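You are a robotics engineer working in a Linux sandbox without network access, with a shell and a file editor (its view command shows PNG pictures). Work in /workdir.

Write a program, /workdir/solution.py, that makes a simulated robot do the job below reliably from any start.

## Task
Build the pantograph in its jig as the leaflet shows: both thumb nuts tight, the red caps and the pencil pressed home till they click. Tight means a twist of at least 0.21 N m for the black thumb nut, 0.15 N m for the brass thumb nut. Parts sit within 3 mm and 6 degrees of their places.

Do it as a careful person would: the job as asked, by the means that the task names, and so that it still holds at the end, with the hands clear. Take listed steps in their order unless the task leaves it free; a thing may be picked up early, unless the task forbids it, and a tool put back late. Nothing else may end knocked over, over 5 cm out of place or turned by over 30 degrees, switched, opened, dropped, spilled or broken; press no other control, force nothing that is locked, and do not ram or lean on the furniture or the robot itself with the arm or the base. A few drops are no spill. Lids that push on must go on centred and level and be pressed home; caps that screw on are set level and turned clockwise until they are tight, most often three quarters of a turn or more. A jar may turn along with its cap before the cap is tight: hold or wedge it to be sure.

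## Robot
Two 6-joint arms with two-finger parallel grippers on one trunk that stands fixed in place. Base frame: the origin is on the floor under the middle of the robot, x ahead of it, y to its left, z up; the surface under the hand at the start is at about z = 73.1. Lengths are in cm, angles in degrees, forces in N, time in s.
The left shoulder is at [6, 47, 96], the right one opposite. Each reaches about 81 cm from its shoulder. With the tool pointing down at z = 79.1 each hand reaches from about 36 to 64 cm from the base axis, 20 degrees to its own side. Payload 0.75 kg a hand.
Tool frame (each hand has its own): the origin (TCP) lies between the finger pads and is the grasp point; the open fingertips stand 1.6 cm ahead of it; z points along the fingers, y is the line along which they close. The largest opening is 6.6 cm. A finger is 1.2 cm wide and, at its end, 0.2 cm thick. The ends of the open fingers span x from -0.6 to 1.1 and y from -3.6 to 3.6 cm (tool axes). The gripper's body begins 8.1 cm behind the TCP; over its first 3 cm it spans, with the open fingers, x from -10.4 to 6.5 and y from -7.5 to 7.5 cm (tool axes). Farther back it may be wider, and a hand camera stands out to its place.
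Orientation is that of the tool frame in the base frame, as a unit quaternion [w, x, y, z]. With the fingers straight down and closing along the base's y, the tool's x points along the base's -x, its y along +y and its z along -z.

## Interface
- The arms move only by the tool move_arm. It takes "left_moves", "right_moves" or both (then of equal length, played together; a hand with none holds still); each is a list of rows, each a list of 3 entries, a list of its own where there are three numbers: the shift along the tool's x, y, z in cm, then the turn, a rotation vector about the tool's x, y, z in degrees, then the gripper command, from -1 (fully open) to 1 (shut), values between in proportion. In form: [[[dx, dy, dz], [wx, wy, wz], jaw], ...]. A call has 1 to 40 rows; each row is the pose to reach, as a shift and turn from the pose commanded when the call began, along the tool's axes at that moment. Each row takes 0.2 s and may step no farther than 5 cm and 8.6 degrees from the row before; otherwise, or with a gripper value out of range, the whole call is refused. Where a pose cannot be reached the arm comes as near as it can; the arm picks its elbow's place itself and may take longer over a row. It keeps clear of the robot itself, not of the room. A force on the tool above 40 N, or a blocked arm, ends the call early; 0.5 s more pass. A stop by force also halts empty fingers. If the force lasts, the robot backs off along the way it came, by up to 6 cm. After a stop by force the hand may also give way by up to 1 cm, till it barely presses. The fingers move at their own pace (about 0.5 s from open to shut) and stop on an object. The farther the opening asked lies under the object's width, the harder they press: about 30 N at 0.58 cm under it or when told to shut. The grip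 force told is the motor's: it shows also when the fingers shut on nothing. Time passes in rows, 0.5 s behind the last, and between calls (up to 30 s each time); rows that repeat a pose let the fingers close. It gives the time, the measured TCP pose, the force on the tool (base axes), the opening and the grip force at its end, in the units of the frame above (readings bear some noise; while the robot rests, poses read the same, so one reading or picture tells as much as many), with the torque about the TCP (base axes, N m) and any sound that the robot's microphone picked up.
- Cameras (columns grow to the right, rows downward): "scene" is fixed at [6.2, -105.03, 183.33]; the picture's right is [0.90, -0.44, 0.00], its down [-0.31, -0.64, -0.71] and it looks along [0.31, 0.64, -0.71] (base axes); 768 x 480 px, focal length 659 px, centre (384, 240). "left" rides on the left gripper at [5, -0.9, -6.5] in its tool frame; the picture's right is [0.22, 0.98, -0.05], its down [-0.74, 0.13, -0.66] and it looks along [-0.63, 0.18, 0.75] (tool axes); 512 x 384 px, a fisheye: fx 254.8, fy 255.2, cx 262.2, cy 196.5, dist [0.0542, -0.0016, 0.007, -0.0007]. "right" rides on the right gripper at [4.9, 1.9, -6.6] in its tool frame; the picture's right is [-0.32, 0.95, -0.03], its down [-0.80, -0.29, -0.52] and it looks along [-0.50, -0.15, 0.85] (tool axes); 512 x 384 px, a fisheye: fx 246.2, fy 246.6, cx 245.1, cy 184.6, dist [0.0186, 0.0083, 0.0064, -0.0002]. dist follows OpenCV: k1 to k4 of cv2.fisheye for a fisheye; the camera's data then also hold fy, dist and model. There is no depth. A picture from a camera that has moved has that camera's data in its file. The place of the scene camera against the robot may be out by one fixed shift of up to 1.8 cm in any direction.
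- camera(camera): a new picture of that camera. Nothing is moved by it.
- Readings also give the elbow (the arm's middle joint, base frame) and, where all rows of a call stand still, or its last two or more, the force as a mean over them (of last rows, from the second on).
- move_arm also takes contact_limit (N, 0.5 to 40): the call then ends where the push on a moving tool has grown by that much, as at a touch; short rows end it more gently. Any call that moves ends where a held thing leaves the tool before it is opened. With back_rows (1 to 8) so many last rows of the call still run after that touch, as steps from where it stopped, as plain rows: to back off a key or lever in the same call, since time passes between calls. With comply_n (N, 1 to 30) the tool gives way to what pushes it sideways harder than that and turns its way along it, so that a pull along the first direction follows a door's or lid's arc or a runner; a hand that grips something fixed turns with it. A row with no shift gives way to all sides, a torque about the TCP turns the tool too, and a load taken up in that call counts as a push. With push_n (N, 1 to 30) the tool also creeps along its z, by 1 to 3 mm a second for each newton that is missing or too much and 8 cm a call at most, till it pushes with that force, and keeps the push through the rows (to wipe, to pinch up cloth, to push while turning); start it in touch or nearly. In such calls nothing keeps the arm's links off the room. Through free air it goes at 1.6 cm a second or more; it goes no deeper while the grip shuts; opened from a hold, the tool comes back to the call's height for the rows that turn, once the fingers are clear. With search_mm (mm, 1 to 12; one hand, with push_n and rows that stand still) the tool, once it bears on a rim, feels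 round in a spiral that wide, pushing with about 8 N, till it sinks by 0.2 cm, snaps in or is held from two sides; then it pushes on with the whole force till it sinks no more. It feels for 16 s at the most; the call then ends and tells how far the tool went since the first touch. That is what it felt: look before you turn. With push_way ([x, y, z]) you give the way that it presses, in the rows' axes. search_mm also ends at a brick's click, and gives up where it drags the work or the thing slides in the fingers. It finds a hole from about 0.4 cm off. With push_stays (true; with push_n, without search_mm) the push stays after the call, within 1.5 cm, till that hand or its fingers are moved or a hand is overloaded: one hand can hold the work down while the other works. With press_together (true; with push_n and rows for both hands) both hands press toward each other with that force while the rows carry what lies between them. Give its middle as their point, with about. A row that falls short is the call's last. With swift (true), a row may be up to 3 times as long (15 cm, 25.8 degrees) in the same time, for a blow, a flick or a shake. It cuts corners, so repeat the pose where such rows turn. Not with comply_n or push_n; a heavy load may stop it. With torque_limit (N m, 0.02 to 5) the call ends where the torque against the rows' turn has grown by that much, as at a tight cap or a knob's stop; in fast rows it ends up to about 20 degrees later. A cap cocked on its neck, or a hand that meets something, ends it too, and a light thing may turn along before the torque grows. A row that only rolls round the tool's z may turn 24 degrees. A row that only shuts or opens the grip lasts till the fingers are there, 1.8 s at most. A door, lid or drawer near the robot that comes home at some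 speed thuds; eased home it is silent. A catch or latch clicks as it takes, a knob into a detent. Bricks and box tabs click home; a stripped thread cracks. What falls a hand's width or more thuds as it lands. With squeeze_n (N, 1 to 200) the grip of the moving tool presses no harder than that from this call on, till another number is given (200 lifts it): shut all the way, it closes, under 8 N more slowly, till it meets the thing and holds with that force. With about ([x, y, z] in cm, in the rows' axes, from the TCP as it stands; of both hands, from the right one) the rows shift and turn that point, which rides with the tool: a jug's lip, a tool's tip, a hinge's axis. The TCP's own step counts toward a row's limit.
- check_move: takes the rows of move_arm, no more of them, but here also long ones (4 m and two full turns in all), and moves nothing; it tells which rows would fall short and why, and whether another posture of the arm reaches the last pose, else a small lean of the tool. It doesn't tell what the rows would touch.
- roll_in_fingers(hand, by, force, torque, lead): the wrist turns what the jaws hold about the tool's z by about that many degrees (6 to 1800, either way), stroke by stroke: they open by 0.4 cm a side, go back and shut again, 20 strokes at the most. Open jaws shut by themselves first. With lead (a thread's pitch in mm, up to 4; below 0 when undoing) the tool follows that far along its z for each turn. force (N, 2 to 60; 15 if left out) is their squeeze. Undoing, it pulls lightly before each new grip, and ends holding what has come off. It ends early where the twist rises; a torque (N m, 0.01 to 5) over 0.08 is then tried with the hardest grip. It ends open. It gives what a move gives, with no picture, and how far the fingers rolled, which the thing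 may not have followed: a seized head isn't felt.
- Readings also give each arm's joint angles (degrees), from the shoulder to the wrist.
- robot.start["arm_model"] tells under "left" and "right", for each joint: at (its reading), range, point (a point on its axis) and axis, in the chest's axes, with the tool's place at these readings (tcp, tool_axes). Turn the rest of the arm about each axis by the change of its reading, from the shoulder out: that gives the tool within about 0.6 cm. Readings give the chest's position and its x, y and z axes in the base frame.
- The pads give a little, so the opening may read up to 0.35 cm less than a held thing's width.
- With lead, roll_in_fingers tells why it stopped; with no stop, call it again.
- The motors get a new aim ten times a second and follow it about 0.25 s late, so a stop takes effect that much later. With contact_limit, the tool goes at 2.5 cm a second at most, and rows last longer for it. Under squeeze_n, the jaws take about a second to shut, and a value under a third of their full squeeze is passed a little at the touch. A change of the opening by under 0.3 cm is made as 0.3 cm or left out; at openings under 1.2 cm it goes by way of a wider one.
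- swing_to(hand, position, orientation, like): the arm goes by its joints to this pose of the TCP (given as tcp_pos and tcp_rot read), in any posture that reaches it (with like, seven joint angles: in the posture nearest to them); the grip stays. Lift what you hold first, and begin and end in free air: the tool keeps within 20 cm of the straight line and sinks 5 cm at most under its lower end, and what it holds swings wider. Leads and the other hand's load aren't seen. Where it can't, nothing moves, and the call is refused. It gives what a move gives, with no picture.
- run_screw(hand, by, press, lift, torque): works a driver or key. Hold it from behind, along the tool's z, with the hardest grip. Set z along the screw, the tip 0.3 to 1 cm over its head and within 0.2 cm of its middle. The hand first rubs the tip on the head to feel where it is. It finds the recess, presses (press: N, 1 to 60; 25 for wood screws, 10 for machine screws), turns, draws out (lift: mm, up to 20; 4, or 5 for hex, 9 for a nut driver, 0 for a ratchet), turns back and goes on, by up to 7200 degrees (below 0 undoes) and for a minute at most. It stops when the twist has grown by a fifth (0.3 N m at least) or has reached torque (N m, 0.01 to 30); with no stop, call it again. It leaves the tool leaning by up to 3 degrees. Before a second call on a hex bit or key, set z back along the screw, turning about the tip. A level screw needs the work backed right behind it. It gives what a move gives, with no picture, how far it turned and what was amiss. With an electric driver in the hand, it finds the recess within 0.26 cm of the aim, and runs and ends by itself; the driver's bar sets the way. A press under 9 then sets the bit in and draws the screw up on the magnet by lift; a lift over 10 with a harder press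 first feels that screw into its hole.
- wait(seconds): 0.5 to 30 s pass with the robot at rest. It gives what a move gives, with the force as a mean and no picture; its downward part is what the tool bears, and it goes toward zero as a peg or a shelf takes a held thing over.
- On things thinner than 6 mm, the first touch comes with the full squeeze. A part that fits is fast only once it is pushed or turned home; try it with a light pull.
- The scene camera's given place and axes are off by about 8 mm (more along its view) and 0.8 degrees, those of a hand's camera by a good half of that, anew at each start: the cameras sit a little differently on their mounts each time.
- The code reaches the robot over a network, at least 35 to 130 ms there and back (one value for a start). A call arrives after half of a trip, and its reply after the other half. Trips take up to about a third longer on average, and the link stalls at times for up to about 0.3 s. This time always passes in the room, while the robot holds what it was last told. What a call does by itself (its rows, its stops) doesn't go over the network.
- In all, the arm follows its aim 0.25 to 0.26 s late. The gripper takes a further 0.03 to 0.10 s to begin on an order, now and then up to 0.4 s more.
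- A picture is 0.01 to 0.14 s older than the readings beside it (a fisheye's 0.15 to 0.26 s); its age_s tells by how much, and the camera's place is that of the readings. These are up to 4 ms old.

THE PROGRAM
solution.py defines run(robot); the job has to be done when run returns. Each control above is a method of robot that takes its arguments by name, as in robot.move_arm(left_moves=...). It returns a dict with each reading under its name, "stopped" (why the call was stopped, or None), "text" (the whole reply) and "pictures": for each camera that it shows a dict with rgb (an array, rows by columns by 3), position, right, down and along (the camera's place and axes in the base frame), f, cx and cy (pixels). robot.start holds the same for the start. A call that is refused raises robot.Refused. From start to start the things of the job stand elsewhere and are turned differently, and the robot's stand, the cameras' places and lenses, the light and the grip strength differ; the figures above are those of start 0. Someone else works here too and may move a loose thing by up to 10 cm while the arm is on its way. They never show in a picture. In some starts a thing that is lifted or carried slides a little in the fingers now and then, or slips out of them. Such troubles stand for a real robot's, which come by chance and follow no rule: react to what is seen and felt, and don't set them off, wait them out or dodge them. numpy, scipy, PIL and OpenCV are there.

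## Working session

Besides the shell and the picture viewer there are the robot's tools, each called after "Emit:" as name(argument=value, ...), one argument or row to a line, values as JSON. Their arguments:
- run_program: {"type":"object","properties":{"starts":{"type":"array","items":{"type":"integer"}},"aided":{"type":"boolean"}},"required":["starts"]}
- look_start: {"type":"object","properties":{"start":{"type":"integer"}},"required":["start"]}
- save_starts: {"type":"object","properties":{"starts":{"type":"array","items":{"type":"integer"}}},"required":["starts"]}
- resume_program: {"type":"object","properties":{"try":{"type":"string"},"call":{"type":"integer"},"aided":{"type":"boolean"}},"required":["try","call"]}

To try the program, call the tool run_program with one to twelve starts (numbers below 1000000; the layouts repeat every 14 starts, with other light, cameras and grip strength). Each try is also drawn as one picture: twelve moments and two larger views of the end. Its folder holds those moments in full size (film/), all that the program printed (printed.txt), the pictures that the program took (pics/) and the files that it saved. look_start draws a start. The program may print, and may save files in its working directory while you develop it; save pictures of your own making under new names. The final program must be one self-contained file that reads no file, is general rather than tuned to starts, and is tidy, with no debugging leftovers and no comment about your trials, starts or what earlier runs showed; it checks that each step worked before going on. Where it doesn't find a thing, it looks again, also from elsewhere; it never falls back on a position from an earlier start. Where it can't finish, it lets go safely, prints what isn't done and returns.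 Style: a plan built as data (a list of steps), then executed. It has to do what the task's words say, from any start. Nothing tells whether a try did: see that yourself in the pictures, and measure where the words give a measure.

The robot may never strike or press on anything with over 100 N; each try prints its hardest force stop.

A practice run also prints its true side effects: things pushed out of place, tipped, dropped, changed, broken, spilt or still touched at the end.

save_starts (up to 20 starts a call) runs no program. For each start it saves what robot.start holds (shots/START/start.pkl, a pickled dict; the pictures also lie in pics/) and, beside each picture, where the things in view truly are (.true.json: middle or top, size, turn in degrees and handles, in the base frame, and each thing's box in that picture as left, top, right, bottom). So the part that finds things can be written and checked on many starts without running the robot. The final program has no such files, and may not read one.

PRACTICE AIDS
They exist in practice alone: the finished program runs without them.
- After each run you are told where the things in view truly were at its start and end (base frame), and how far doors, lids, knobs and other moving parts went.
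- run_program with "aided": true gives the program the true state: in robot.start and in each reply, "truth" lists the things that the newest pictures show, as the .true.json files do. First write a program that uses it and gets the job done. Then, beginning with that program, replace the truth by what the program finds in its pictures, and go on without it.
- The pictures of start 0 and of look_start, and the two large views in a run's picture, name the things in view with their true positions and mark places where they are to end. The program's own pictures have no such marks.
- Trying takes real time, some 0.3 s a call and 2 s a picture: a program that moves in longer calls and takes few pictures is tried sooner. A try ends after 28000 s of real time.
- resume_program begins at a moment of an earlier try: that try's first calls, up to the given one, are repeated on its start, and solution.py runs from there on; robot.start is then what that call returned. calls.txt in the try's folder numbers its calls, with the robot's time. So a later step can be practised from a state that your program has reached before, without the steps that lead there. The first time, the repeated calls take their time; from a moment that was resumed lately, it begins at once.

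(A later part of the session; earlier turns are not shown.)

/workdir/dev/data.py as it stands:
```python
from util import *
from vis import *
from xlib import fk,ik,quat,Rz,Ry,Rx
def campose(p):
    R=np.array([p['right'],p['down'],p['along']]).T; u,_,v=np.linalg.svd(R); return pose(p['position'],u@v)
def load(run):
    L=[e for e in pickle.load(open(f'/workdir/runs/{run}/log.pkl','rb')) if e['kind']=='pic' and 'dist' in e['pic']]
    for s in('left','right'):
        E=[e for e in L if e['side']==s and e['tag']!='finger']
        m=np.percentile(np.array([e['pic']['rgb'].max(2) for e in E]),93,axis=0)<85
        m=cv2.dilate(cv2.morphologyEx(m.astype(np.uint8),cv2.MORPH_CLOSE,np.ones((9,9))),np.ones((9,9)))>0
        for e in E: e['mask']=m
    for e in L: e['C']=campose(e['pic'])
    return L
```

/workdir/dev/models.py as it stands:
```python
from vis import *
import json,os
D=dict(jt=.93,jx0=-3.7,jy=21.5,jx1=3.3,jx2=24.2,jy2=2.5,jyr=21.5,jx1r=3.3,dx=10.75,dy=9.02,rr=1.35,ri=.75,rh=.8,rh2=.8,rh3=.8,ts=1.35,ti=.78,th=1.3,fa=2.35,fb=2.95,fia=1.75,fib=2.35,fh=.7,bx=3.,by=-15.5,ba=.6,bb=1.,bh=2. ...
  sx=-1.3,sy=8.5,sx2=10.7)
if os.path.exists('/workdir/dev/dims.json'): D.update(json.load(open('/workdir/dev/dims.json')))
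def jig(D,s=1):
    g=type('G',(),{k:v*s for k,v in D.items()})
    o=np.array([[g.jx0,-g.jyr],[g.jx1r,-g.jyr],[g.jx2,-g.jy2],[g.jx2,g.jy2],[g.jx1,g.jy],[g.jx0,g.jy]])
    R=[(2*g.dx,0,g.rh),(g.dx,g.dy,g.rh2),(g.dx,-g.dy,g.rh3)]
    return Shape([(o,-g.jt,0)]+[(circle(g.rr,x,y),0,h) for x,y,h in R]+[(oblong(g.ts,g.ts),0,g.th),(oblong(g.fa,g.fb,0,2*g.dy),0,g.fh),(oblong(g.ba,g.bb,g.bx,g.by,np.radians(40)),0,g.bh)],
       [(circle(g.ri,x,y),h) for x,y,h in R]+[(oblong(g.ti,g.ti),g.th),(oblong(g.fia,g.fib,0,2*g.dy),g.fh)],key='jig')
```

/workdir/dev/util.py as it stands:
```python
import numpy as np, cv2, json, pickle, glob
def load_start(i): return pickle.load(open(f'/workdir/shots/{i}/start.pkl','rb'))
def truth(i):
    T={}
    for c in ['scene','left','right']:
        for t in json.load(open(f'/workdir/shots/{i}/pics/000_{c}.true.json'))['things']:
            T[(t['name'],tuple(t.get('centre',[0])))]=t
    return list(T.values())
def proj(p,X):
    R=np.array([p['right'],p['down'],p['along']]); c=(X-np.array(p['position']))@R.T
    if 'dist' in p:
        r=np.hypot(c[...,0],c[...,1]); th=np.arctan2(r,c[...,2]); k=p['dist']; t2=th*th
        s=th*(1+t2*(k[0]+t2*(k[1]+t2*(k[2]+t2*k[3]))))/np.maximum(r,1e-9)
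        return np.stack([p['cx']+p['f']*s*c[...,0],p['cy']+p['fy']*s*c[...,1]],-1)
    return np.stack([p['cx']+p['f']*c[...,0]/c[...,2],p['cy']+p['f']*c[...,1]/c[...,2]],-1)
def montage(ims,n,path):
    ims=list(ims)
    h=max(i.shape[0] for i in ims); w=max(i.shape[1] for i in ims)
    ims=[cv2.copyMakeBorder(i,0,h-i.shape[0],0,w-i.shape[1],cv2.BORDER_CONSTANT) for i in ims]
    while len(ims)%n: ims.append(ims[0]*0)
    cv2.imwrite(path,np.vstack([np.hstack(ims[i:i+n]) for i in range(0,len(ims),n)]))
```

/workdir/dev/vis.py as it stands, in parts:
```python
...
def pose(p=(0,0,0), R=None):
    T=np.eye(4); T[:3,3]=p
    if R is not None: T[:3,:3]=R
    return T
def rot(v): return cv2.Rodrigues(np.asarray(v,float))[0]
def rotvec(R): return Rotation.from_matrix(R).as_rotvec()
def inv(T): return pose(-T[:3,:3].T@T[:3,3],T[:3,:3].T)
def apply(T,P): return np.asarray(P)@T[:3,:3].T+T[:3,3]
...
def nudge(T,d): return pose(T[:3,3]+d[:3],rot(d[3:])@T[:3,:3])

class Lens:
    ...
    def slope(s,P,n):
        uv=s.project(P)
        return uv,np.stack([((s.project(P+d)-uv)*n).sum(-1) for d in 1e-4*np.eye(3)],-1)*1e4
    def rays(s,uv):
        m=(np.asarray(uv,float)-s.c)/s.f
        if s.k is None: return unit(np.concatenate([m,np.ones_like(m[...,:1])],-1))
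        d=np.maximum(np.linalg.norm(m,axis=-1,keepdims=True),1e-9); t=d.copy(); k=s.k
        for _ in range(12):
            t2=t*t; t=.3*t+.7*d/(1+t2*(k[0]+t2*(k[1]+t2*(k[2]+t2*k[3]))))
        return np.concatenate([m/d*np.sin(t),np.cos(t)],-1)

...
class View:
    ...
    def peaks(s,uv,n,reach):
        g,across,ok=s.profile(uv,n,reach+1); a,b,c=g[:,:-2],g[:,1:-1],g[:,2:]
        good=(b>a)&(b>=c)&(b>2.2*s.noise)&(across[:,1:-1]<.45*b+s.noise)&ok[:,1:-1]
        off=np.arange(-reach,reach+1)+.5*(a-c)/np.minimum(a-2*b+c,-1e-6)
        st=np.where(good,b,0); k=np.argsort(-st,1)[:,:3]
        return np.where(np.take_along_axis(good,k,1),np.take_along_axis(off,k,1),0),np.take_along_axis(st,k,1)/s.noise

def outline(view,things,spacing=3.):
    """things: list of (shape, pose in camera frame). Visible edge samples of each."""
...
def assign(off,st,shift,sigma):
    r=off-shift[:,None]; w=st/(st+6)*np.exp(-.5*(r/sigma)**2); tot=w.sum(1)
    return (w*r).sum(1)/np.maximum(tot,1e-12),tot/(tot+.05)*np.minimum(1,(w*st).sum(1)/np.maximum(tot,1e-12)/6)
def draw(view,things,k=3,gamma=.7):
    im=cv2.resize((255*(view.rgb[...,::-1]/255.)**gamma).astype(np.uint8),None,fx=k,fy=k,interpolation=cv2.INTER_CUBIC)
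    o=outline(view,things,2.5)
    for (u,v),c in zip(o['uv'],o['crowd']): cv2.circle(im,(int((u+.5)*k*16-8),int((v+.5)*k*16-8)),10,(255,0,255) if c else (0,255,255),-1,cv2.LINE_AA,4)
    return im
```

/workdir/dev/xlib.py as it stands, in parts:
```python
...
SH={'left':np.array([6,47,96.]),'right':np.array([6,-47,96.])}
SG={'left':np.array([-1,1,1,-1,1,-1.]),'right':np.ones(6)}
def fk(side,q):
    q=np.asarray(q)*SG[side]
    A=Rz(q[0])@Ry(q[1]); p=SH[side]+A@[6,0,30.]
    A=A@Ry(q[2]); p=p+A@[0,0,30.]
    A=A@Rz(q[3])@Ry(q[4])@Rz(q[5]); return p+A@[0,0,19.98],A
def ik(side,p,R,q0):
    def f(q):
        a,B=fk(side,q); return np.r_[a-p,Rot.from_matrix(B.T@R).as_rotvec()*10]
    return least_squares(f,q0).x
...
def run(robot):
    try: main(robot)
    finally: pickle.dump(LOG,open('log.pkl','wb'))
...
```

View /workdir/tmp/m1.png

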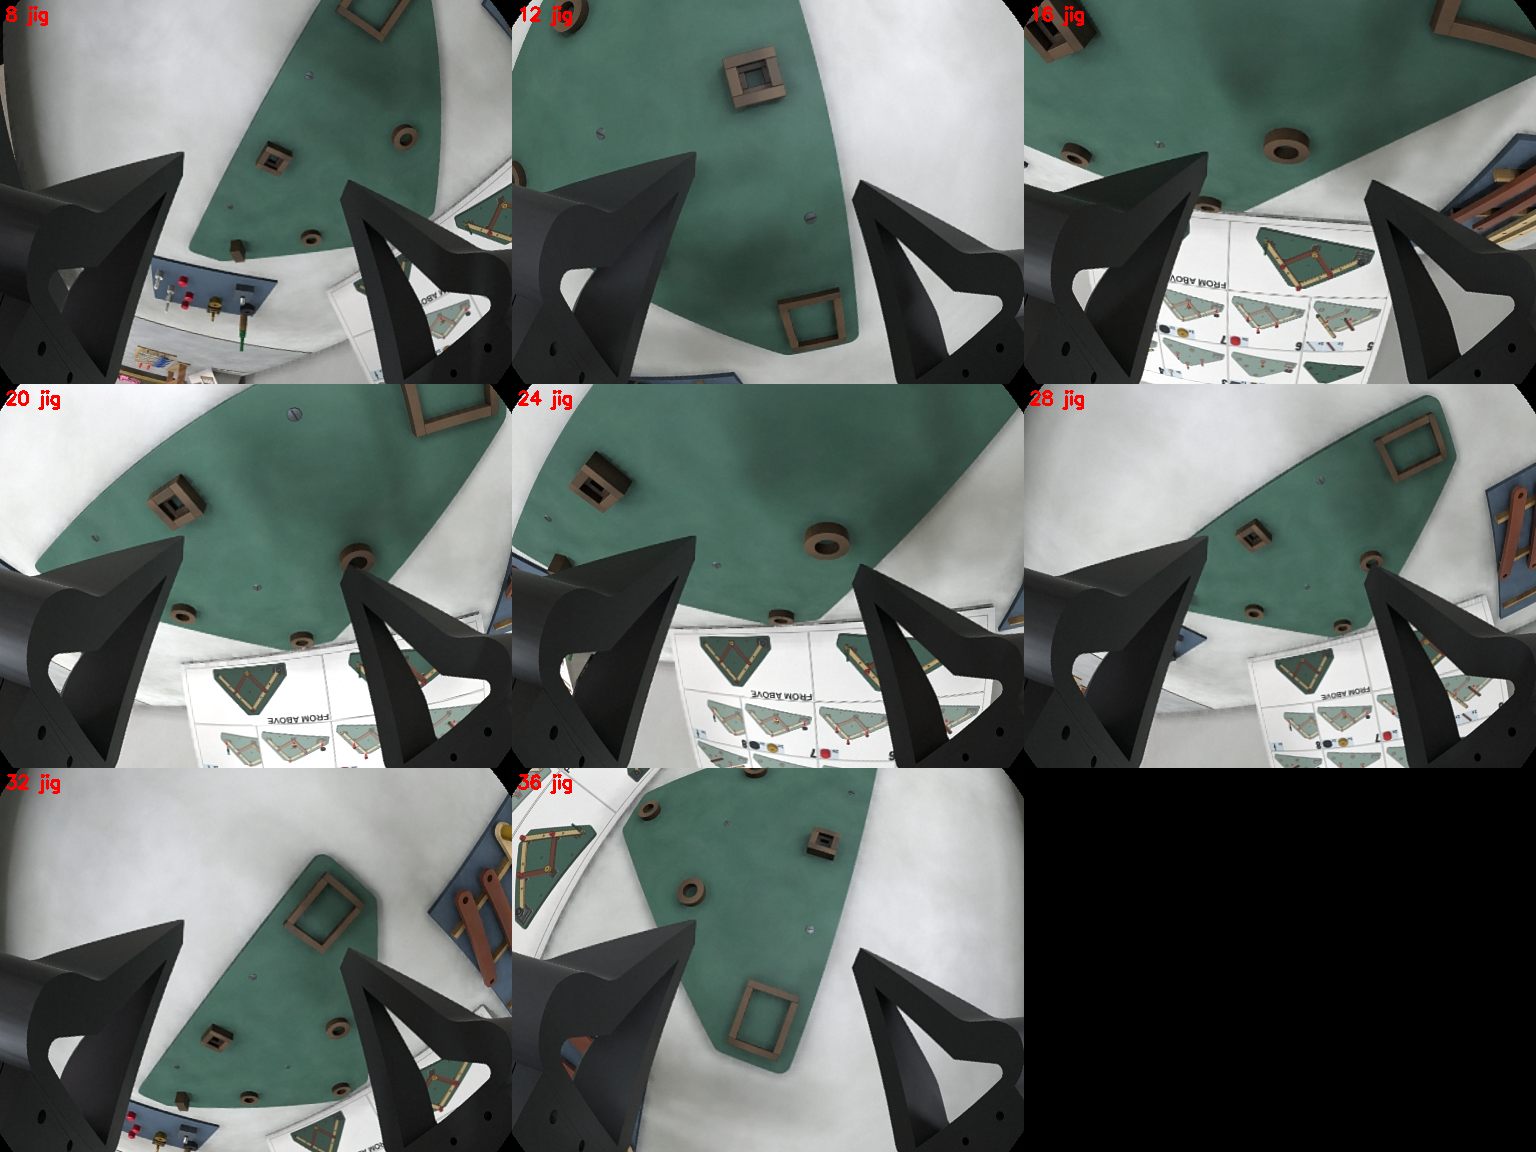

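View /workdir/tmp/m2.png

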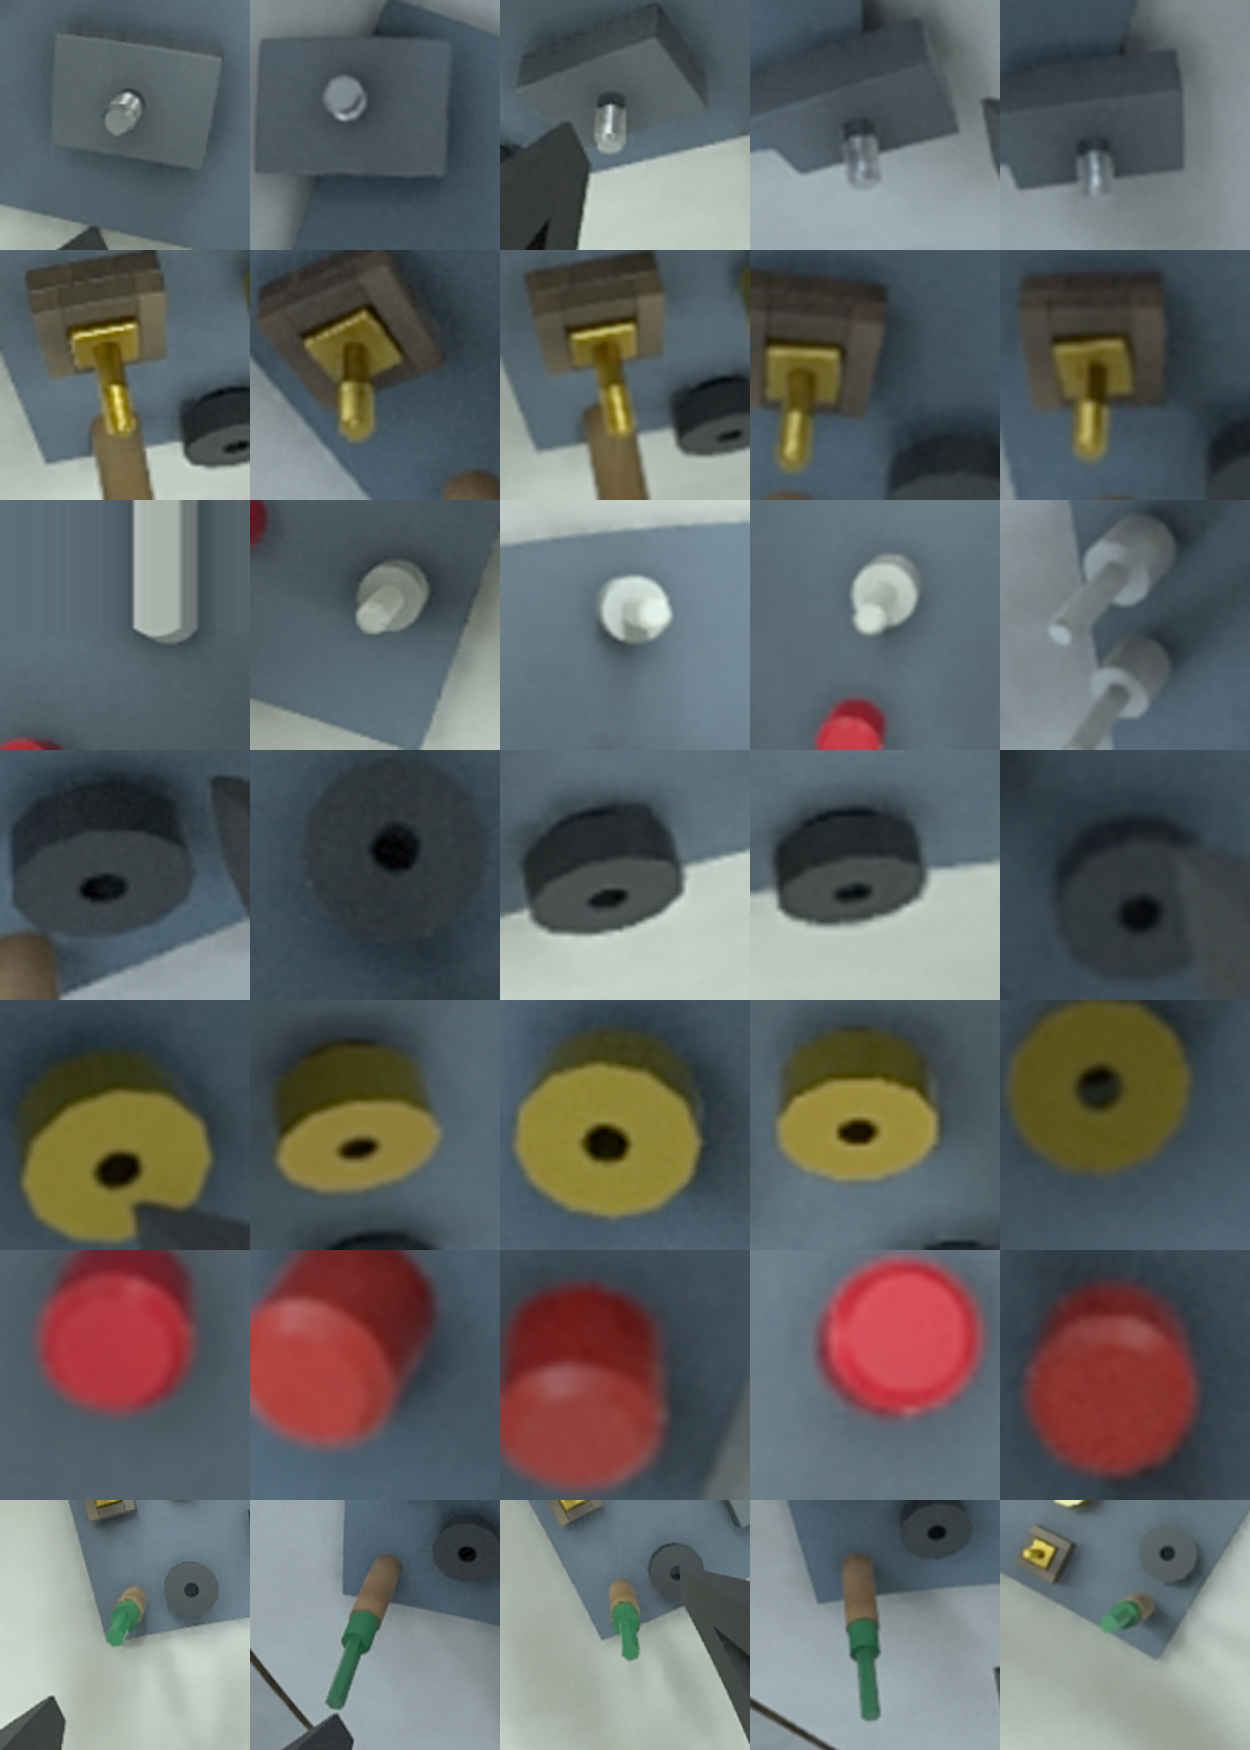

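```bash
cd /workdir/dev; cat jigpos.py; python3 - <<'E'
import pickle
L=pickle.load(open('../runs/009_start25/log.pkl','rb'))
print(len(L)); e=[x for x in L if x['kind']=='move'][10]; print(e)
e=[x for x in L if x['kind']=='pic'][10]; print({k:(v if k!='rgb' else v.shape) for k,v in e['pic'].items()})
s=pickle.load(open('../shots/25/start.pkl','rb')); print(s['arm_model'])
E
```

```text
from util import *
from scipy.optimize import least_squares
from scipy.spatial.transform import Rotation as Rot
def calib(i):
    d=load_start(i); p=d['pictures']['scene']
    T=json.load(open(f'/workdir/shots/{i}/pics/000_scene.true.json'))['things']
    items=[]
    for t in T:
        if 'box' not in t: continue
        n=t['name']; c=np.array(t['centre']); s=t['size']
        if n in('pivot cap','black thumb nut','brass thumb nut'):
            a=np.linspace(0,6.28,24); P=np.array([[s[0]/2*np.cos(b),s[0]/2*np.sin(b),z] for b in a for z in(-s[2]/2,s[2]/2)])+c
        elif n in('short bar','anchor bar'):
            a=np.linspace(0,6.28,24); y=np.radians(t['yaw']); u=np.array([np.cos(y),np.sin(y),0])*(s[0]-s[1])/2
            P=np.array([np.array([s[1]/2*np.cos(b),s[1]/2*np.sin(b),z])+e*u for b in a for z in(-s[2]/2,s[2]/2) for e in(-1,1)])+c
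        else: continue
        items.append((P,np.array(t['box'],float)))
    def mk(x):
        q=dict(p); R=Rot.from_rotvec(x[3:]).as_matrix(); q['position']=p['position']+x[:3]
        for k in('right','down','along'): q[k]=R@p[k]
        return q
    def f(x):
        q=mk(x); r=[]
        for P,b in items:
            uv=proj(q,P); r+=list((uv.min(0)+uv.max(0))/2-(b[:2]+b[2:])/2)
        return np.r_[r,x[:3]/0.8*.5,x[3:]/0.014*.5]
    s=least_squares(f,np.zeros(6),loss='soft_l1',f_scale=0.5)
    s=least_squares(f,s.x,loss='cauchy',f_scale=0.5)
    return mk(s.x),s
if __name__=='__main__':
  for part in range(2):
    ims=[]
    for b in range(part*7,part*7+7):
      for i in (b,b+14,b+28):
        if i>33: continue
        p,s=calib(i); print(i,np.round(s.x[:3],1),np.round(np.degrees(s.x[3:]),1),np.median(abs(s.fun)))
        z=[t for t in truth(b) if t['name']=='parts board'][0]['foot_top_z'][0]+1.6
        k=7
        ys,xs=np.meshgrid(np.arange(30,-30,-1/k),np.arange(76,38,-1/k))
        uv=proj(p,np.stack([xs,ys,xs*0+z],-1)).astype(np.float32)
        im=cv2.remap(p['rgb'][...,::-1].copy(),uv[...,0],uv[...,1],cv2.INTER_LINEAR)
        for y in(47,-47):
            for r,c in((60,(0,0,255)),(70,(255,0,0)),(75,(0,255,255))): cv2.circle(im,(int((30-y)*k),int((76-6)*k)),r*k,c,1)
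        cv2.putText(im,str(i),(10,30),0,1,(0,0,255),2)
        ims.append(im)
    montage(ims,4,f'../tmp/a{part}.png')
545
{'kind': 'move', 'side': 'left', 'cmd': (array([42.67349995,  0.52786314, 97.59029112]), array([[-0.09545526,  0.98871336,  0.11547374],
       [ 0.9363238 ,  0.12855988, -0.32675695],
       [-0.33791426,  0.07693014, -0.93802756]])), 'r': {'stopped': None, 'text': "clock: 26.7\nleft_tcp_pos: [42.44, 0.73, 95.42]\nleft_tcp_rot: [0.131, 0.656, 0.739, -0.079]\nleft_force: [-4.2, 4.0, -1.5]\nleft_ft_torque: [0.19, 0.12, -0.01]\nleft_grip_width: 6.6\nleft_grasp_force: 0.0\nleft_joint angles: [49.5, 38.5, 0.0, 54.1, 7.2, 71.4, -35.1]\nleft_elbow: [21.19, 29.3, 115.8]\nright_tcp_pos: [47.26, -39.6, 104.31]\nright_tcp_rot: [0.197, -0.084, 0.977, 0.017]\nright_force: [8.3, 1.2, 3.3]\nright_ft_torque: [0.03, 0.18, -0.03]\nright_grip_width: 6.6\nright_grasp_force: 0.1\nright_joint angles: [10.2, -3.0, 0.0, 99.8, -0.1, 60.5, 0.4]\nright_elbow: [10.29, -46.2, 126.31]\nleft joints allow a turn about the tool's z of: [140.0, -210.0]\nchest position: [0.0, 0.0, 96.0]\nchest axes: [[1.0, 0.0, 0.0], [0.0, 1.0, 0.0], [0.0, 0.0, 1.0]]", 'clock': 26.7, 'left_tcp_pos': [42.44, 0.73, 95.42], 'left_tcp_rot': [0.131, 0.656, 0.739, -0.079], 'left_force': [-4.2, 4.0, -1.5], 'left_ft_torque': [0.19, 0.12, -0.01], 'left_grip_width': 6.6, 'left_grasp_force': 0.0, 'left_joint angles': [49.5, 38.5, 0.0, 54.1, 7.2, 71.4, -35.1], 'left_elbow': [21.19, 29.3, 115.8], 'right_tcp_pos': [47.26, -39.6, 104.31], 'right_tcp_rot': [0.197, -0.084, 0.977, 0.017], 'right_force': [8.3, 1.2, 3.3], 'right_ft_torque': [0.03, 0.18, -0.03], 'right_grip_width': 6.6, 'right_grasp_force': 0.1, 'right_joint angles': [10.2, -3.0, 0.0, 99.8, -0.1, 60.5, 0.4], 'right_elbow': [10.29, -46.2, 126.31], "left joints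 allow a turn about the tool's z of": [140.0, -210.0], 'chest position': [0.0, 0.0, 96.0], 'chest axes': [[1.0, 0.0, 0.0], [0.0, 1.0, 0.0], [0.0, 0.0, 1.0]]}}
{'position': array([36.54,  2.78, 87.62]), 'right': array([ 0.7811,  0.6209, -0.0664]), 'down': array([ 0.3028, -0.2835,  0.9099]), 'along': array([ 0.5462, -0.7308, -0.4094]), 'f': 261.3, 'cx': 254.5, 'cy': 195.8, 'fy': 261.7, 'dist': array([ 0.0186,  0.0044,  0.0079, -0.0004]), 'model': 'fisheye', 'age_s': 0.248, 'rgb': (384, 512, 3)}
{'left': {'at': [55.92, 35.74, 0.0, 55.06, 0.14, 90.0, 55.77], 'range': [[-175.0, 175.0], [-104.0, 70.0], [0.0, 0.0], [2.0, 178.0], [-175.0, 175.0], [-105.0, 126.0], [-175.0, 175.0]], 'point': [[6.0, 47.0, -4.8], [6.0, 47.0, 0.0], [6.0, 47.0, 0.0], [18.53, 28.48, 20.87], [29.73, 11.92, 20.59], [35.34, 3.64, 20.45], [35.23, 3.74, 9.98]], 'axis': [[0.0, 0.0, -1.0], [0.8283, 0.5603, 0.0], [0.0, 0.0, 0.0], [0.8283, 0.5603, 0.0], [-0.5603, 0.8282, 0.014], [0.8282, 0.5604, -0.0025], [0.01, -0.0102, 0.9999]], 'slides': [False, False, False, False, False, False, False], 'tcp': [35.14, 3.84, 0.48], 'tool_axes': [[-1.0, 0.0017, 0.0092], [0.0018, 0.9999, 0.0102], [-0.0092, 0.0102, -0.9999]]}, 'right': {'at': [10.29, 6.17, 0.0, 91.98, 0.04, 82.59, 10.14], 'range': [[-175.0, 175.0], [-104.0, 70.0], [0.0, 0.0], [2.0, 178.0], [-175.0, 175.0], [-105.0, 126.0], [-175.0, 175.0]], 'point': [[6.0, -47.0, -4.81], [6.0, -47.0, 0.0], [6.0, -47.0, 0.0], [15.0, -45.37, 29.19], [34.48, -41.83, 26.35], [44.22, -40.06, 24.93], [44.08, -40.08, 14.46]], 'axis': [[0.0, 0.0, 1.0], [-0.1786, 0.9839, 0.0], [0.0, 0.0, 0.0], [-0.1786, 0.9839, 0.0], [0.974, 0.1767, -0.1418], [-0.1784, 0.9839, 0.0008], [-0.0129, -0.0016, -0.9999]], 'slides': [False, False, False, False, False, False, False], 'tcp': [43.97, -40.1, 4.96],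 'tool_axes': [[-0.9999, -0.0016, 0.0121], [-0.0016, 1.0, -0.0016], [-0.0121, -0.0016, -0.9999]]}}
```

```bash
cd /workdir/dev; cat > fit1.py <<'E'
from data import *
from models import *
from scipy.optimize import least_squares
import sys
np.set_printoptions(precision=2,suppress=True,linewidth=200)
def labels(e):
    im=cv2.GaussianBlur(e['pic']['rgb'].astype(np.float32),(0,0),1)+3; free=~e['mask']
    v=im.mean(2); w=np.median(im[free&(v>np.percentile(v[free],88))],0); n=im/w
    g=np.log(n[...,1]/n[...,0]); b=np.log(n[...,1]/n[...,2])
    green=(g>.25)&(b>.03)&(b<.35)&free
    green=cv2.morphologyEx(green.astype(np.uint8),cv2.MORPH_OPEN,np.ones((3,3)))
    k,lab,st,_=cv2.connectedComponentsWithStats(green); green=lab==1+np.argmax(st[1:,4])
    white=(n.min(2)>.5)&(abs(g)<.12)&free
    edge=green&(cv2.dilate(white.astype(np.uint8),np.ones((7,7)))>0)&(cv2.erode(green.astype(np.uint8),np.ones((3,3)))==0)
    L=Lens(e['pic']); f=lambda m,n:(lambda p:L.rays(p[::max(1,len(p)//n)]))(np.argwhere(m)[:,::-1])
    wood=(g<-.1)&free&(cv2.morphologyEx(green.astype(np.uint8),cv2.MORPH_CLOSE,np.ones((61,61)))>0)
    return f(edge,100),f(green,100),f(white,100),f(wood,100)
def sd(P,s):
    N,h=J.planes[0]; return (P[:,:2]@N[:-2,:2].T-h[:-2]*s).max(1)
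J=jig(D)
def res(lab,T,s):
    out=[]
    for k,d in enumerate(lab):
        d=d@T[:3,:3].T; dz=np.minimum(d[:,2],-.05); t=-(T[2,3]-(.6 if k==3 else 0))/dz; P=T[:3,3]+d*t[:,None]
        if k==3: r=np.maximum(0,np.min([(P[:,:2]@N[:-2,:2].T-h[:-2]*s).max(1) for N,h in J.planes[1:]],0))
        else: r=sd(P,s)
        r=r/t*250*np.sqrt(-dz)
        out.append([r,np.maximum(r,0),np.minimum(r,0),r][k])
    return np.concatenate(out)
def jp(x): return pose(x[:3],rot([0,0,x[3]]))
out={}
for run in('009_start25','009_start18','009_start6'):
    L=load(run); T0=truth(int(run.split('start')[1])); s=[t for t in T0 if t['name']=='anchor bar'][0]['size'][0]/30; zt=[t for t in T0 if t['name']=='parts board'][0]['foot_top_z'][0]
    E=[e for e in L if e['tag']=='jig']
    for e in E: e['lab']=labels(e)
    x=least_squares(lambda x:np.concatenate([res(e['lab'],inv(jp([x[0],x[1],zt+.93*s,x[2]]))@e['C'],s) for e in E]),[46,-4,0],loss='soft_l1',f_scale=10).x
    W=jp([x[0],x[1],zt+.93*s,x[2]]); print(run,s,zt,x)
    for e in E:
        T=inv(W)@e['C']; d=np.zeros(6)
        for fs in(15,5): r=least_squares(lambda d:np.r_[res(e['lab'],nudge(T,d),s),np.tile(d[:3]*3,5),np.tile(d[3:]*30,5)],d,loss='cauchy',f_scale=fs); d=r.x
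        e['T']=nudge(T,d); print(e['side'],d[:3],np.degrees(d[3:]),round(r.cost))
    out[run]=dict(s=s,W=W,T=[e['T'] for e in E])
    if run.endswith('25'): montage([draw(View(e['pic'],e['mask']),[(jig(D,s),inv(e['T']))],2) for e in E[::10]],2,'../tmp/a.png')
pickle.dump(out,open('fit1.pkl','wb'))
E
time python3 fit1.py | awk 'NR%6==1'
```

```text
009_start25 0.9366666666666668 72.5 [45.87 -5.21 -0.14]
left [0.46 1.39 0.  ] [-0.58  2.12 -1.08] 192
left [0.48 0.12 0.38] [-0.18  1.15  0.18] 178
left [0.39 0.84 0.49] [-0.58  2.93 -2.27] 228
left [0.16 0.43 0.49] [-0.04  2.21 -1.27] 190
left [-0.56  0.65 -0.11] [-2.1  -0.32 -0.26] 63
right [-0.51  0.06  1.13] [-1.22 -0.75  0.56] 418
right [-0.24 -0.07  0.19] [-0.36 -0.5   0.86] 106
right [0.68 0.35 0.52] [-2.56  0.48  0.91] 82
right [ 0.15 -0.23 -0.11] [-1.33  1.17  0.32] 67
right [-0.18  1.07  0.69] [-2.29 -0.1  -0.12] 781
left [-0.32  1.14  0.01] [-4.39  1.77  0.81] 350
left [0.05 1.94 0.14] [-4.18  0.71 -0.37] 128
left [ 0.31  1.19 -0.18] [-4.07 -0.3   0.73] 89
left [ 0.05  0.95 -0.1 ] [-4.02  0.81  2.77] 66
left [ 0.1   0.99 -0.07] [-3.72  0.61  1.84] 251
right [0.64 2.36 0.03] [-5.6   0.67  0.42] 716
right [-0.22  1.05 -0.23] [-4.39  0.6   1.54] 238
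right [-0.88  1.98  0.05] [-3.58 -0.13  1.86] 898
right [0.75 1.43 0.05] [-3.24 -2.12  0.49] 511
right [-0.61  1.12  0.32] [-3.72 -0.7   4.31] 112
left [-0.01  0.25 -0.46] [ 1.44 -1.94 -4.91] 226
left [ 0.52 -1.22 -1.25] [ 1.45 -1.96 -4.44] 155
left [0.34 0.19 0.04] [ 0.62  0.65 -3.43] 63
left [ 0.09 -0.06 -0.7 ] [ 1.15 -2.08 -5.27] 140
left [ 0.5  -0.69 -0.67] [ 1.47 -0.51 -3.8 ] 108
right [-1.18 -0.52  1.04] [ 2.2  -2.02  0.7 ] 167
right [-1.55  0.    1.15] [ 3.06  0.11 -1.42] 102
right [-0.49  0.58  1.65] [ 1.46  0.39 -1.55] 151
right [-0.03  0.08  0.05] [ 0.73  0.01 -0.01] 7
right [-0.66 -0.09  0.97] [ 3.18 -0.82 -0.41] 177
real	0m10.525s
user	0m11.369s
sys	0m0.240s
```

View /workdir/tmp/a.png

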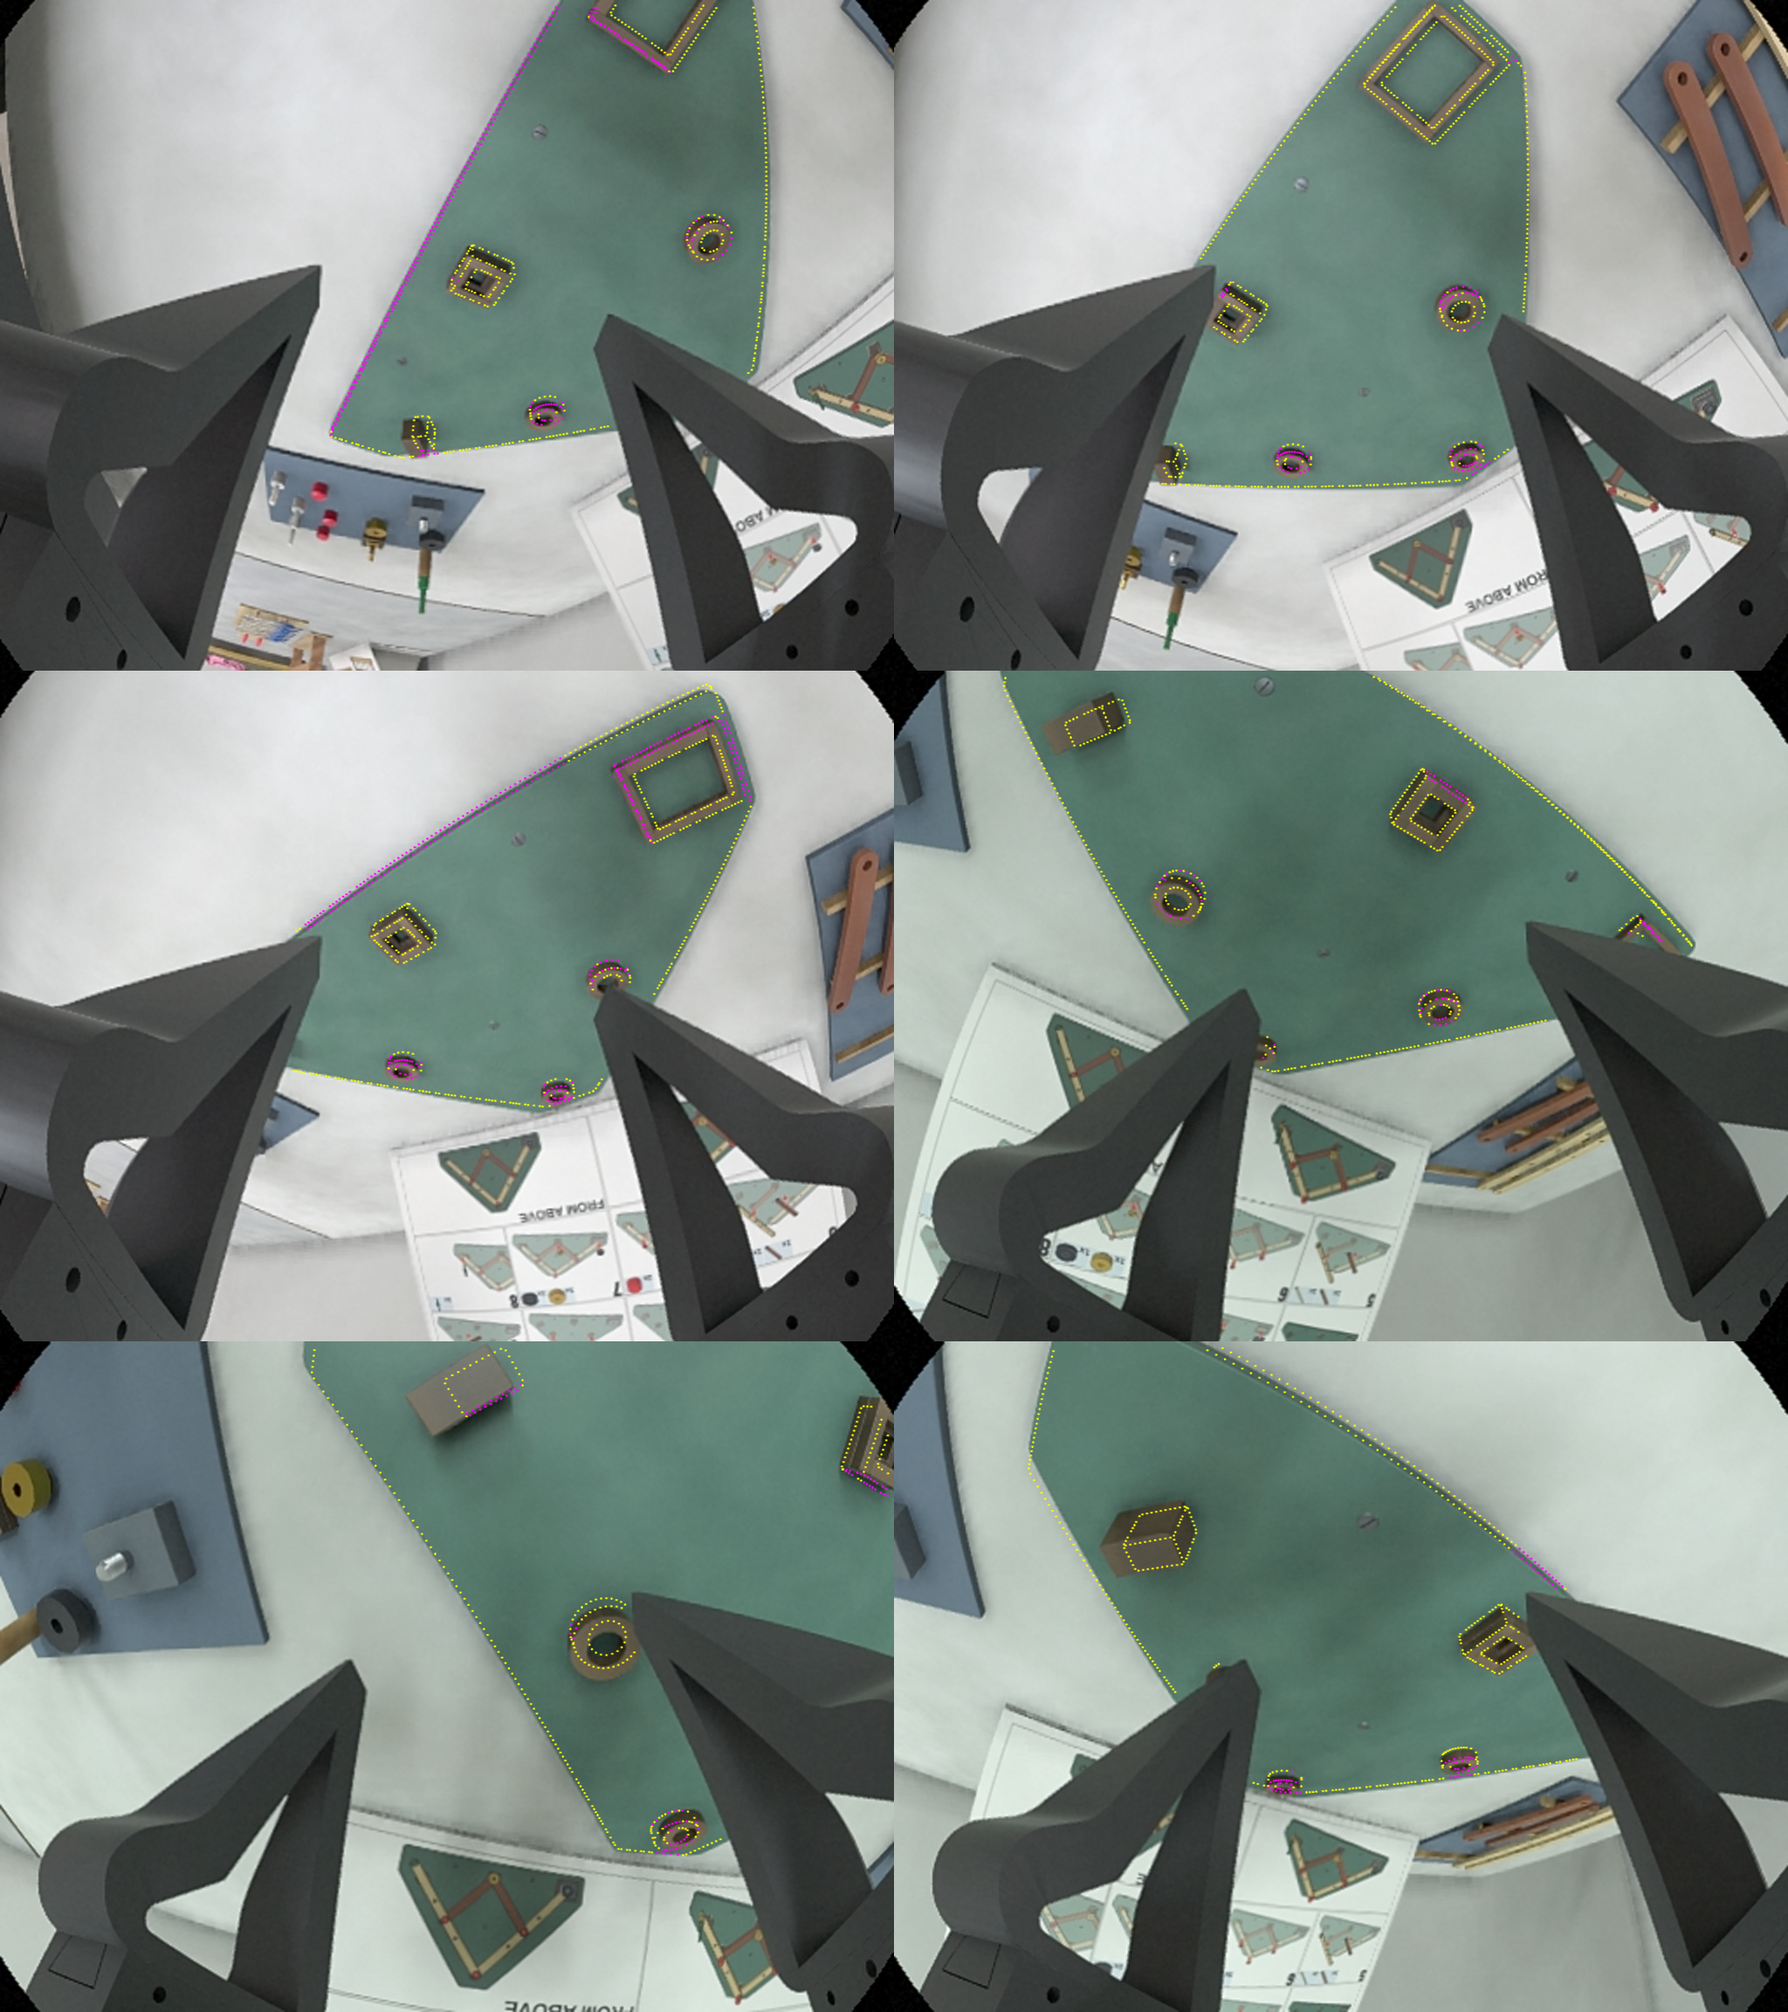

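```bash
cd /workdir/dev; cat > fit2.py <<'E'
from data import *
from models import *
import sys,time
np.set_printoptions(precision=2,suppress=True,linewidth=200)
F=pickle.load(open('fit1.pkl','rb'))
keys=[k for k in D if k[0]!='s']
RES={}
for run in F:
    Dn=dict(D); Dn.update(bb=1.3,bx=3.3,by=-15.6,rh=1.,rh2=1.,rh3=1.)
    E=[e for e in load(run) if e['tag']=='jig']; s=F[run]['s']
    for e,T in zip(E,F[run]['T']): e['T']=T; e['v']=View(e['pic'],e['mask']); e['T0']=T
    for it,sig in enumerate([5,5,4,4,3,3,3,2,2,2,1.5,1.5,1.2,1,1,.8,.8,.8]):
        sh=jig(Dn,s); dP=np.stack([(jig({**Dn,k:Dn[k]+1e-3},s).P-sh.P)*1e3 for k in keys],-1)
        n=len(keys); H=np.zeros((n+6*len(E),)*2); g=np.zeros(len(H)); H[:n,:n]=np.eye(n)*10; allr=[]
        for j,e in enumerate(E):
            v=e['v']; Ti=inv(e['T']); o=outline(v,[(sh,Ti)]); i=o['i']
            uv,a=v.lens.slope(apply(Ti,sh.P[i]),o['n']); a=a@Ti[:3,:3]
            off,st=v.peaks(uv,o['n'],int(2.5*sig+1)); r,w=assign(off,st,0*uv[:,0],sig); w=w*np.where(o['crowd'],.05,1)/sig**2
            A=np.c_[np.einsum('ni,nik->nk',a,dP[i]),-a,-np.cross(sh.P[i]-e['T'][:3,3],a)]
            ix=np.r_[:n,n+6*j:n+6*j+6]; H[np.ix_(ix,ix)]+=A.T@(A*w[:,None]); g[ix]+=A.T@(w*r); H[ix[n:],ix[n:]]+=[4,4,4,2000,2000,2000]
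            e['H']=(A.T@(A*w[:,None]))[n:,n:]; k=~o['crowd']; e['q']=((w[k]*sig**2).mean(),np.sqrt((w*r*r).sum()/w.sum())); allr.append(e['q'])
        d=np.linalg.solve(H,g)
        for k,x in zip(keys,d): Dn[k]+=x
        for j,e in enumerate(E): e['T']=nudge(e['T'],d[n+6*j:n+6*j+6])
    print(run,np.percentile(allr,[0,10,50,90,100],axis=0).T); RES[run]=Dn
    F[run].update(T=[e['T'] for e in E],H=[e['H'] for e in E],q=[e['q'] for e in E],D=Dn)
for k in keys: print(k,[round(float(RES[r][k]),3) for r in RES])
print([F[r]['s'] for r in F])
pickle.dump(F,open('fit2.pkl','wb'))
E
time python3 fit2.py
```

```text
009_start25 [[0.61 0.8  0.89 0.92 0.93]
 [0.15 0.17 0.23 0.6  0.81]]
009_start18 [[0.74 0.84 0.88 0.91 0.93]
 [0.16 0.18 0.24 0.41 0.68]]
009_start6 [[0.63 0.82 0.87 0.9  0.92]
 [0.16 0.19 0.25 0.31 0.91]]
jt [0.814, 0.015, 0.828]
jx0 [-3.652, -3.649, -3.632]
jy [22.322, 22.364, 22.269]
jx1 [3.156, 3.119, 3.122]
jx2 [24.702, 24.707, 24.589]
jy2 [3.154, 3.141, 3.14]
jyr [21.29, 21.255, 21.186]
jx1r [2.142, 2.066, 2.109]
dx [10.834, 10.84, 10.79]
dy [9.098, 9.089, 9.064]
rr [1.406, 1.408, 1.398]
ri [0.763, 0.758, 0.75]
rh [0.846, 0.848, 0.846]
rh2 [0.853, 0.855, 0.849]
rh3 [0.868, 0.847, 0.856]
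ts [1.402, 1.402, 1.398]
ti [0.79, 0.787, 0.779]
th [1.211, 1.218, 1.192]
fa [2.37, 2.354, 2.35]
fb [2.975, 2.971, 2.966]
fia [1.76, 1.744, 1.734]
fib [2.378, 2.385, 2.373]
fh [0.613, 0.639, 0.63]
bx [2.811, 2.821, 2.804]
by [-15.819, -15.802, -15.765]
ba [0.722, 0.713, 0.721]
bb [1.347, 1.344, 1.338]
bh [2.131, 2.106, 2.094]
[0.9366666666666668, 0.9833333333333333, 1.0166666666666666]
real	0m17.703s
user	0m17.086s
sys	0m0.719s
```

```bash
cd /workdir/dev; python3 - <<'E'
import json
json.dump(dict(dx=10.748,dy=9.018,jx0=-3.62,jy=22.17,jx1=3.11,jx2=24.5,jy2=3.125,jyr=21.1,jx1r=2.1,rr=1.395,ri=.752,rh=.845,rh2=.845,rh3=.845,ts=1.392,ti=.78,th=1.2,fa=2.343,fb=2.952,fia=1.735,fib=2.363,fh=.623,bx=2.794,by=-15.695,ba=.714,bb=1.334,bh=2.097,jt=.815),open('dims.json','w'))
E
sed -i "s/keys=\[k for k in D if k\[0\]!='s'\]/keys=[k for k in D if k[0] not in 'sd']/; s/; Dn.update(bb=1.3,bx=3.3,by=-15.6,rh=1.,rh2=1.,rh3=1.)//; s/H\[:n,:n\]=np.eye(n)\*10/H[:n,:n]=np.eye(n)*(10 if sig<1.3 else 1e9)/" fit2.py; python3 fit2.py
cat > kin1.py <<'E'
from data import *
from scipy.optimize import least_squares
from xlib import SH,SG
np.set_printoptions(precision=2,suppress=True,linewidth=200)
F=pickle.load(open('fit2.pkl','rb')); out={}
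for run in F:
    E=[e for e in load(run) if e['tag']=='jig']
    for e,T,H,q in zip(E,F[run]['T'],F[run]['H'],F[run]['q']): e.update(T=T,H=H,qq=q)
    for s in('left','right'):
        G=[e for e in E if e['side']==s]
        X=[inv(pose(*fk(s,np.delete(e['r'][s+'_joint angles'],2))))@e['C'] for e in G]
        HE=pose(np.median([x[:3,3] for x in X],0),Rotation.from_matrix([x[:3,:3] for x in X]).mean().as_matrix())
        print(run,s,HE[:3,3],np.std([x[:3,3] for x in X],0)*10,np.std([np.degrees(rotvec(x[:3,:3]@HE[:3,:3].T)) for x in X],0))
        dq=[]
        for e in G:
            T=e['C']@inv(HE); q0=np.delete(e['r'][s+'_joint angles'],2); e['q']=ik(s,T[:3,3],T[:3,:3],q0); e['HE']=HE; dq.append(e['q']-q0); e['qc']=ik(s,*e['cmd'],q0); e['q0']=q0
        print('   dq',np.std(dq,0),np.abs(dq).max(0))
    out[run]=dict(W=F[run]['W'],E=[{k:e[k] for k in('side','q','q0','qc','HE','T','H','qq','C')} for e in E])
pickle.dump(out,open('kin1.pkl','wb'))
E
python3 kin1.py
```

```text
009_start25 [[0.83 0.87 0.9  0.92 0.94]
 [0.14 0.16 0.22 0.28 0.54]]
009_start18 [[0.74 0.85 0.89 0.91 0.92]
 [0.15 0.18 0.24 0.34 0.5 ]]
009_start6 [[0.8  0.82 0.87 0.9  0.92]
 [0.15 0.18 0.23 0.32 0.51]]
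jt [0.862, 0.833, 0.823]
jx0 [-3.612, -3.606, -3.614]
jy [22.161, 22.194, 22.163]
jx1 [3.11, 3.099, 3.094]
jx2 [24.52, 24.508, 24.499]
jy2 [3.121, 3.117, 3.126]
jyr [21.093, 21.03, 21.085]
jx1r [2.125, 2.094, 2.099]
rr [1.394, 1.396, 1.393]
ri [0.757, 0.751, 0.746]
rh [0.842, 0.844, 0.843]
rh2 [0.843, 0.85, 0.842]
rh3 [0.857, 0.838, 0.85]
ts [1.39, 1.392, 1.391]
ti [0.783, 0.78, 0.775]
th [1.199, 1.198, 1.187]
fa [2.333, 2.336, 2.334]
fb [2.952, 2.949, 2.951]
fia [1.732, 1.732, 1.721]
fib [2.363, 2.364, 2.357]
fh [0.613, 0.633, 0.626]
bx [2.785, 2.796, 2.789]
by [-15.678, -15.674, -15.689]
ba [0.716, 0.709, 0.717]
bb [1.335, 1.336, 1.332]
bh [2.108, 2.079, 2.088]
[0.9366666666666668, 0.9833333333333333, 1.0166666666666666]
009_start25 left [ 4.54 -1.64 -6.74] [0.26 0.25 0.21] [0.05 0.07 0.04]
   dq [0.03 0.03 0.06 0.08 0.06 0.08] [0.06 0.07 0.18 0.3  0.14 0.31]
009_start25 right [ 5.53  0.92 -6.9 ] [0.32 0.29 0.25] [0.04 0.05 0.05]
   dq [0.03 0.06 0.12 0.04 0.07 0.04] [0.09 0.17 0.32 0.17 0.18 0.13]
009_start18 left [ 5.28 -1.65 -6.97] [0.27 0.35 0.26] [0.09 0.07 0.04]
   dq [0.03 0.07 0.11 0.1  0.09 0.09] [0.09 0.18 0.4  0.37 0.25 0.3 ]
009_start18 right [ 5.13  2.05 -6.7 ] [0.27 0.3  0.27] [0.07 0.09 0.05]
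   dq [0.04 0.09 0.19 0.11 0.13 0.1 ] [0.08 0.42 0.84 0.43 0.61 0.33]
009_start6 left [ 5.29 -0.9  -7.1 ] [0.32 0.31 0.22] [0.04 0.04 0.05]
   dq [0.04 0.06 0.1  0.06 0.07 0.08] [0.08 0.27 0.45 0.22 0.25 0.29]
009_start6 right [ 4.95  1.06 -6.7 ] [0.27 0.27 0.24] [0.05 0.04 0.04]
   dq [0.03 0.06 0.11 0.07 0.06 0.06] [0.09 0.17 0.38 0.28 0.13 0.26]
```

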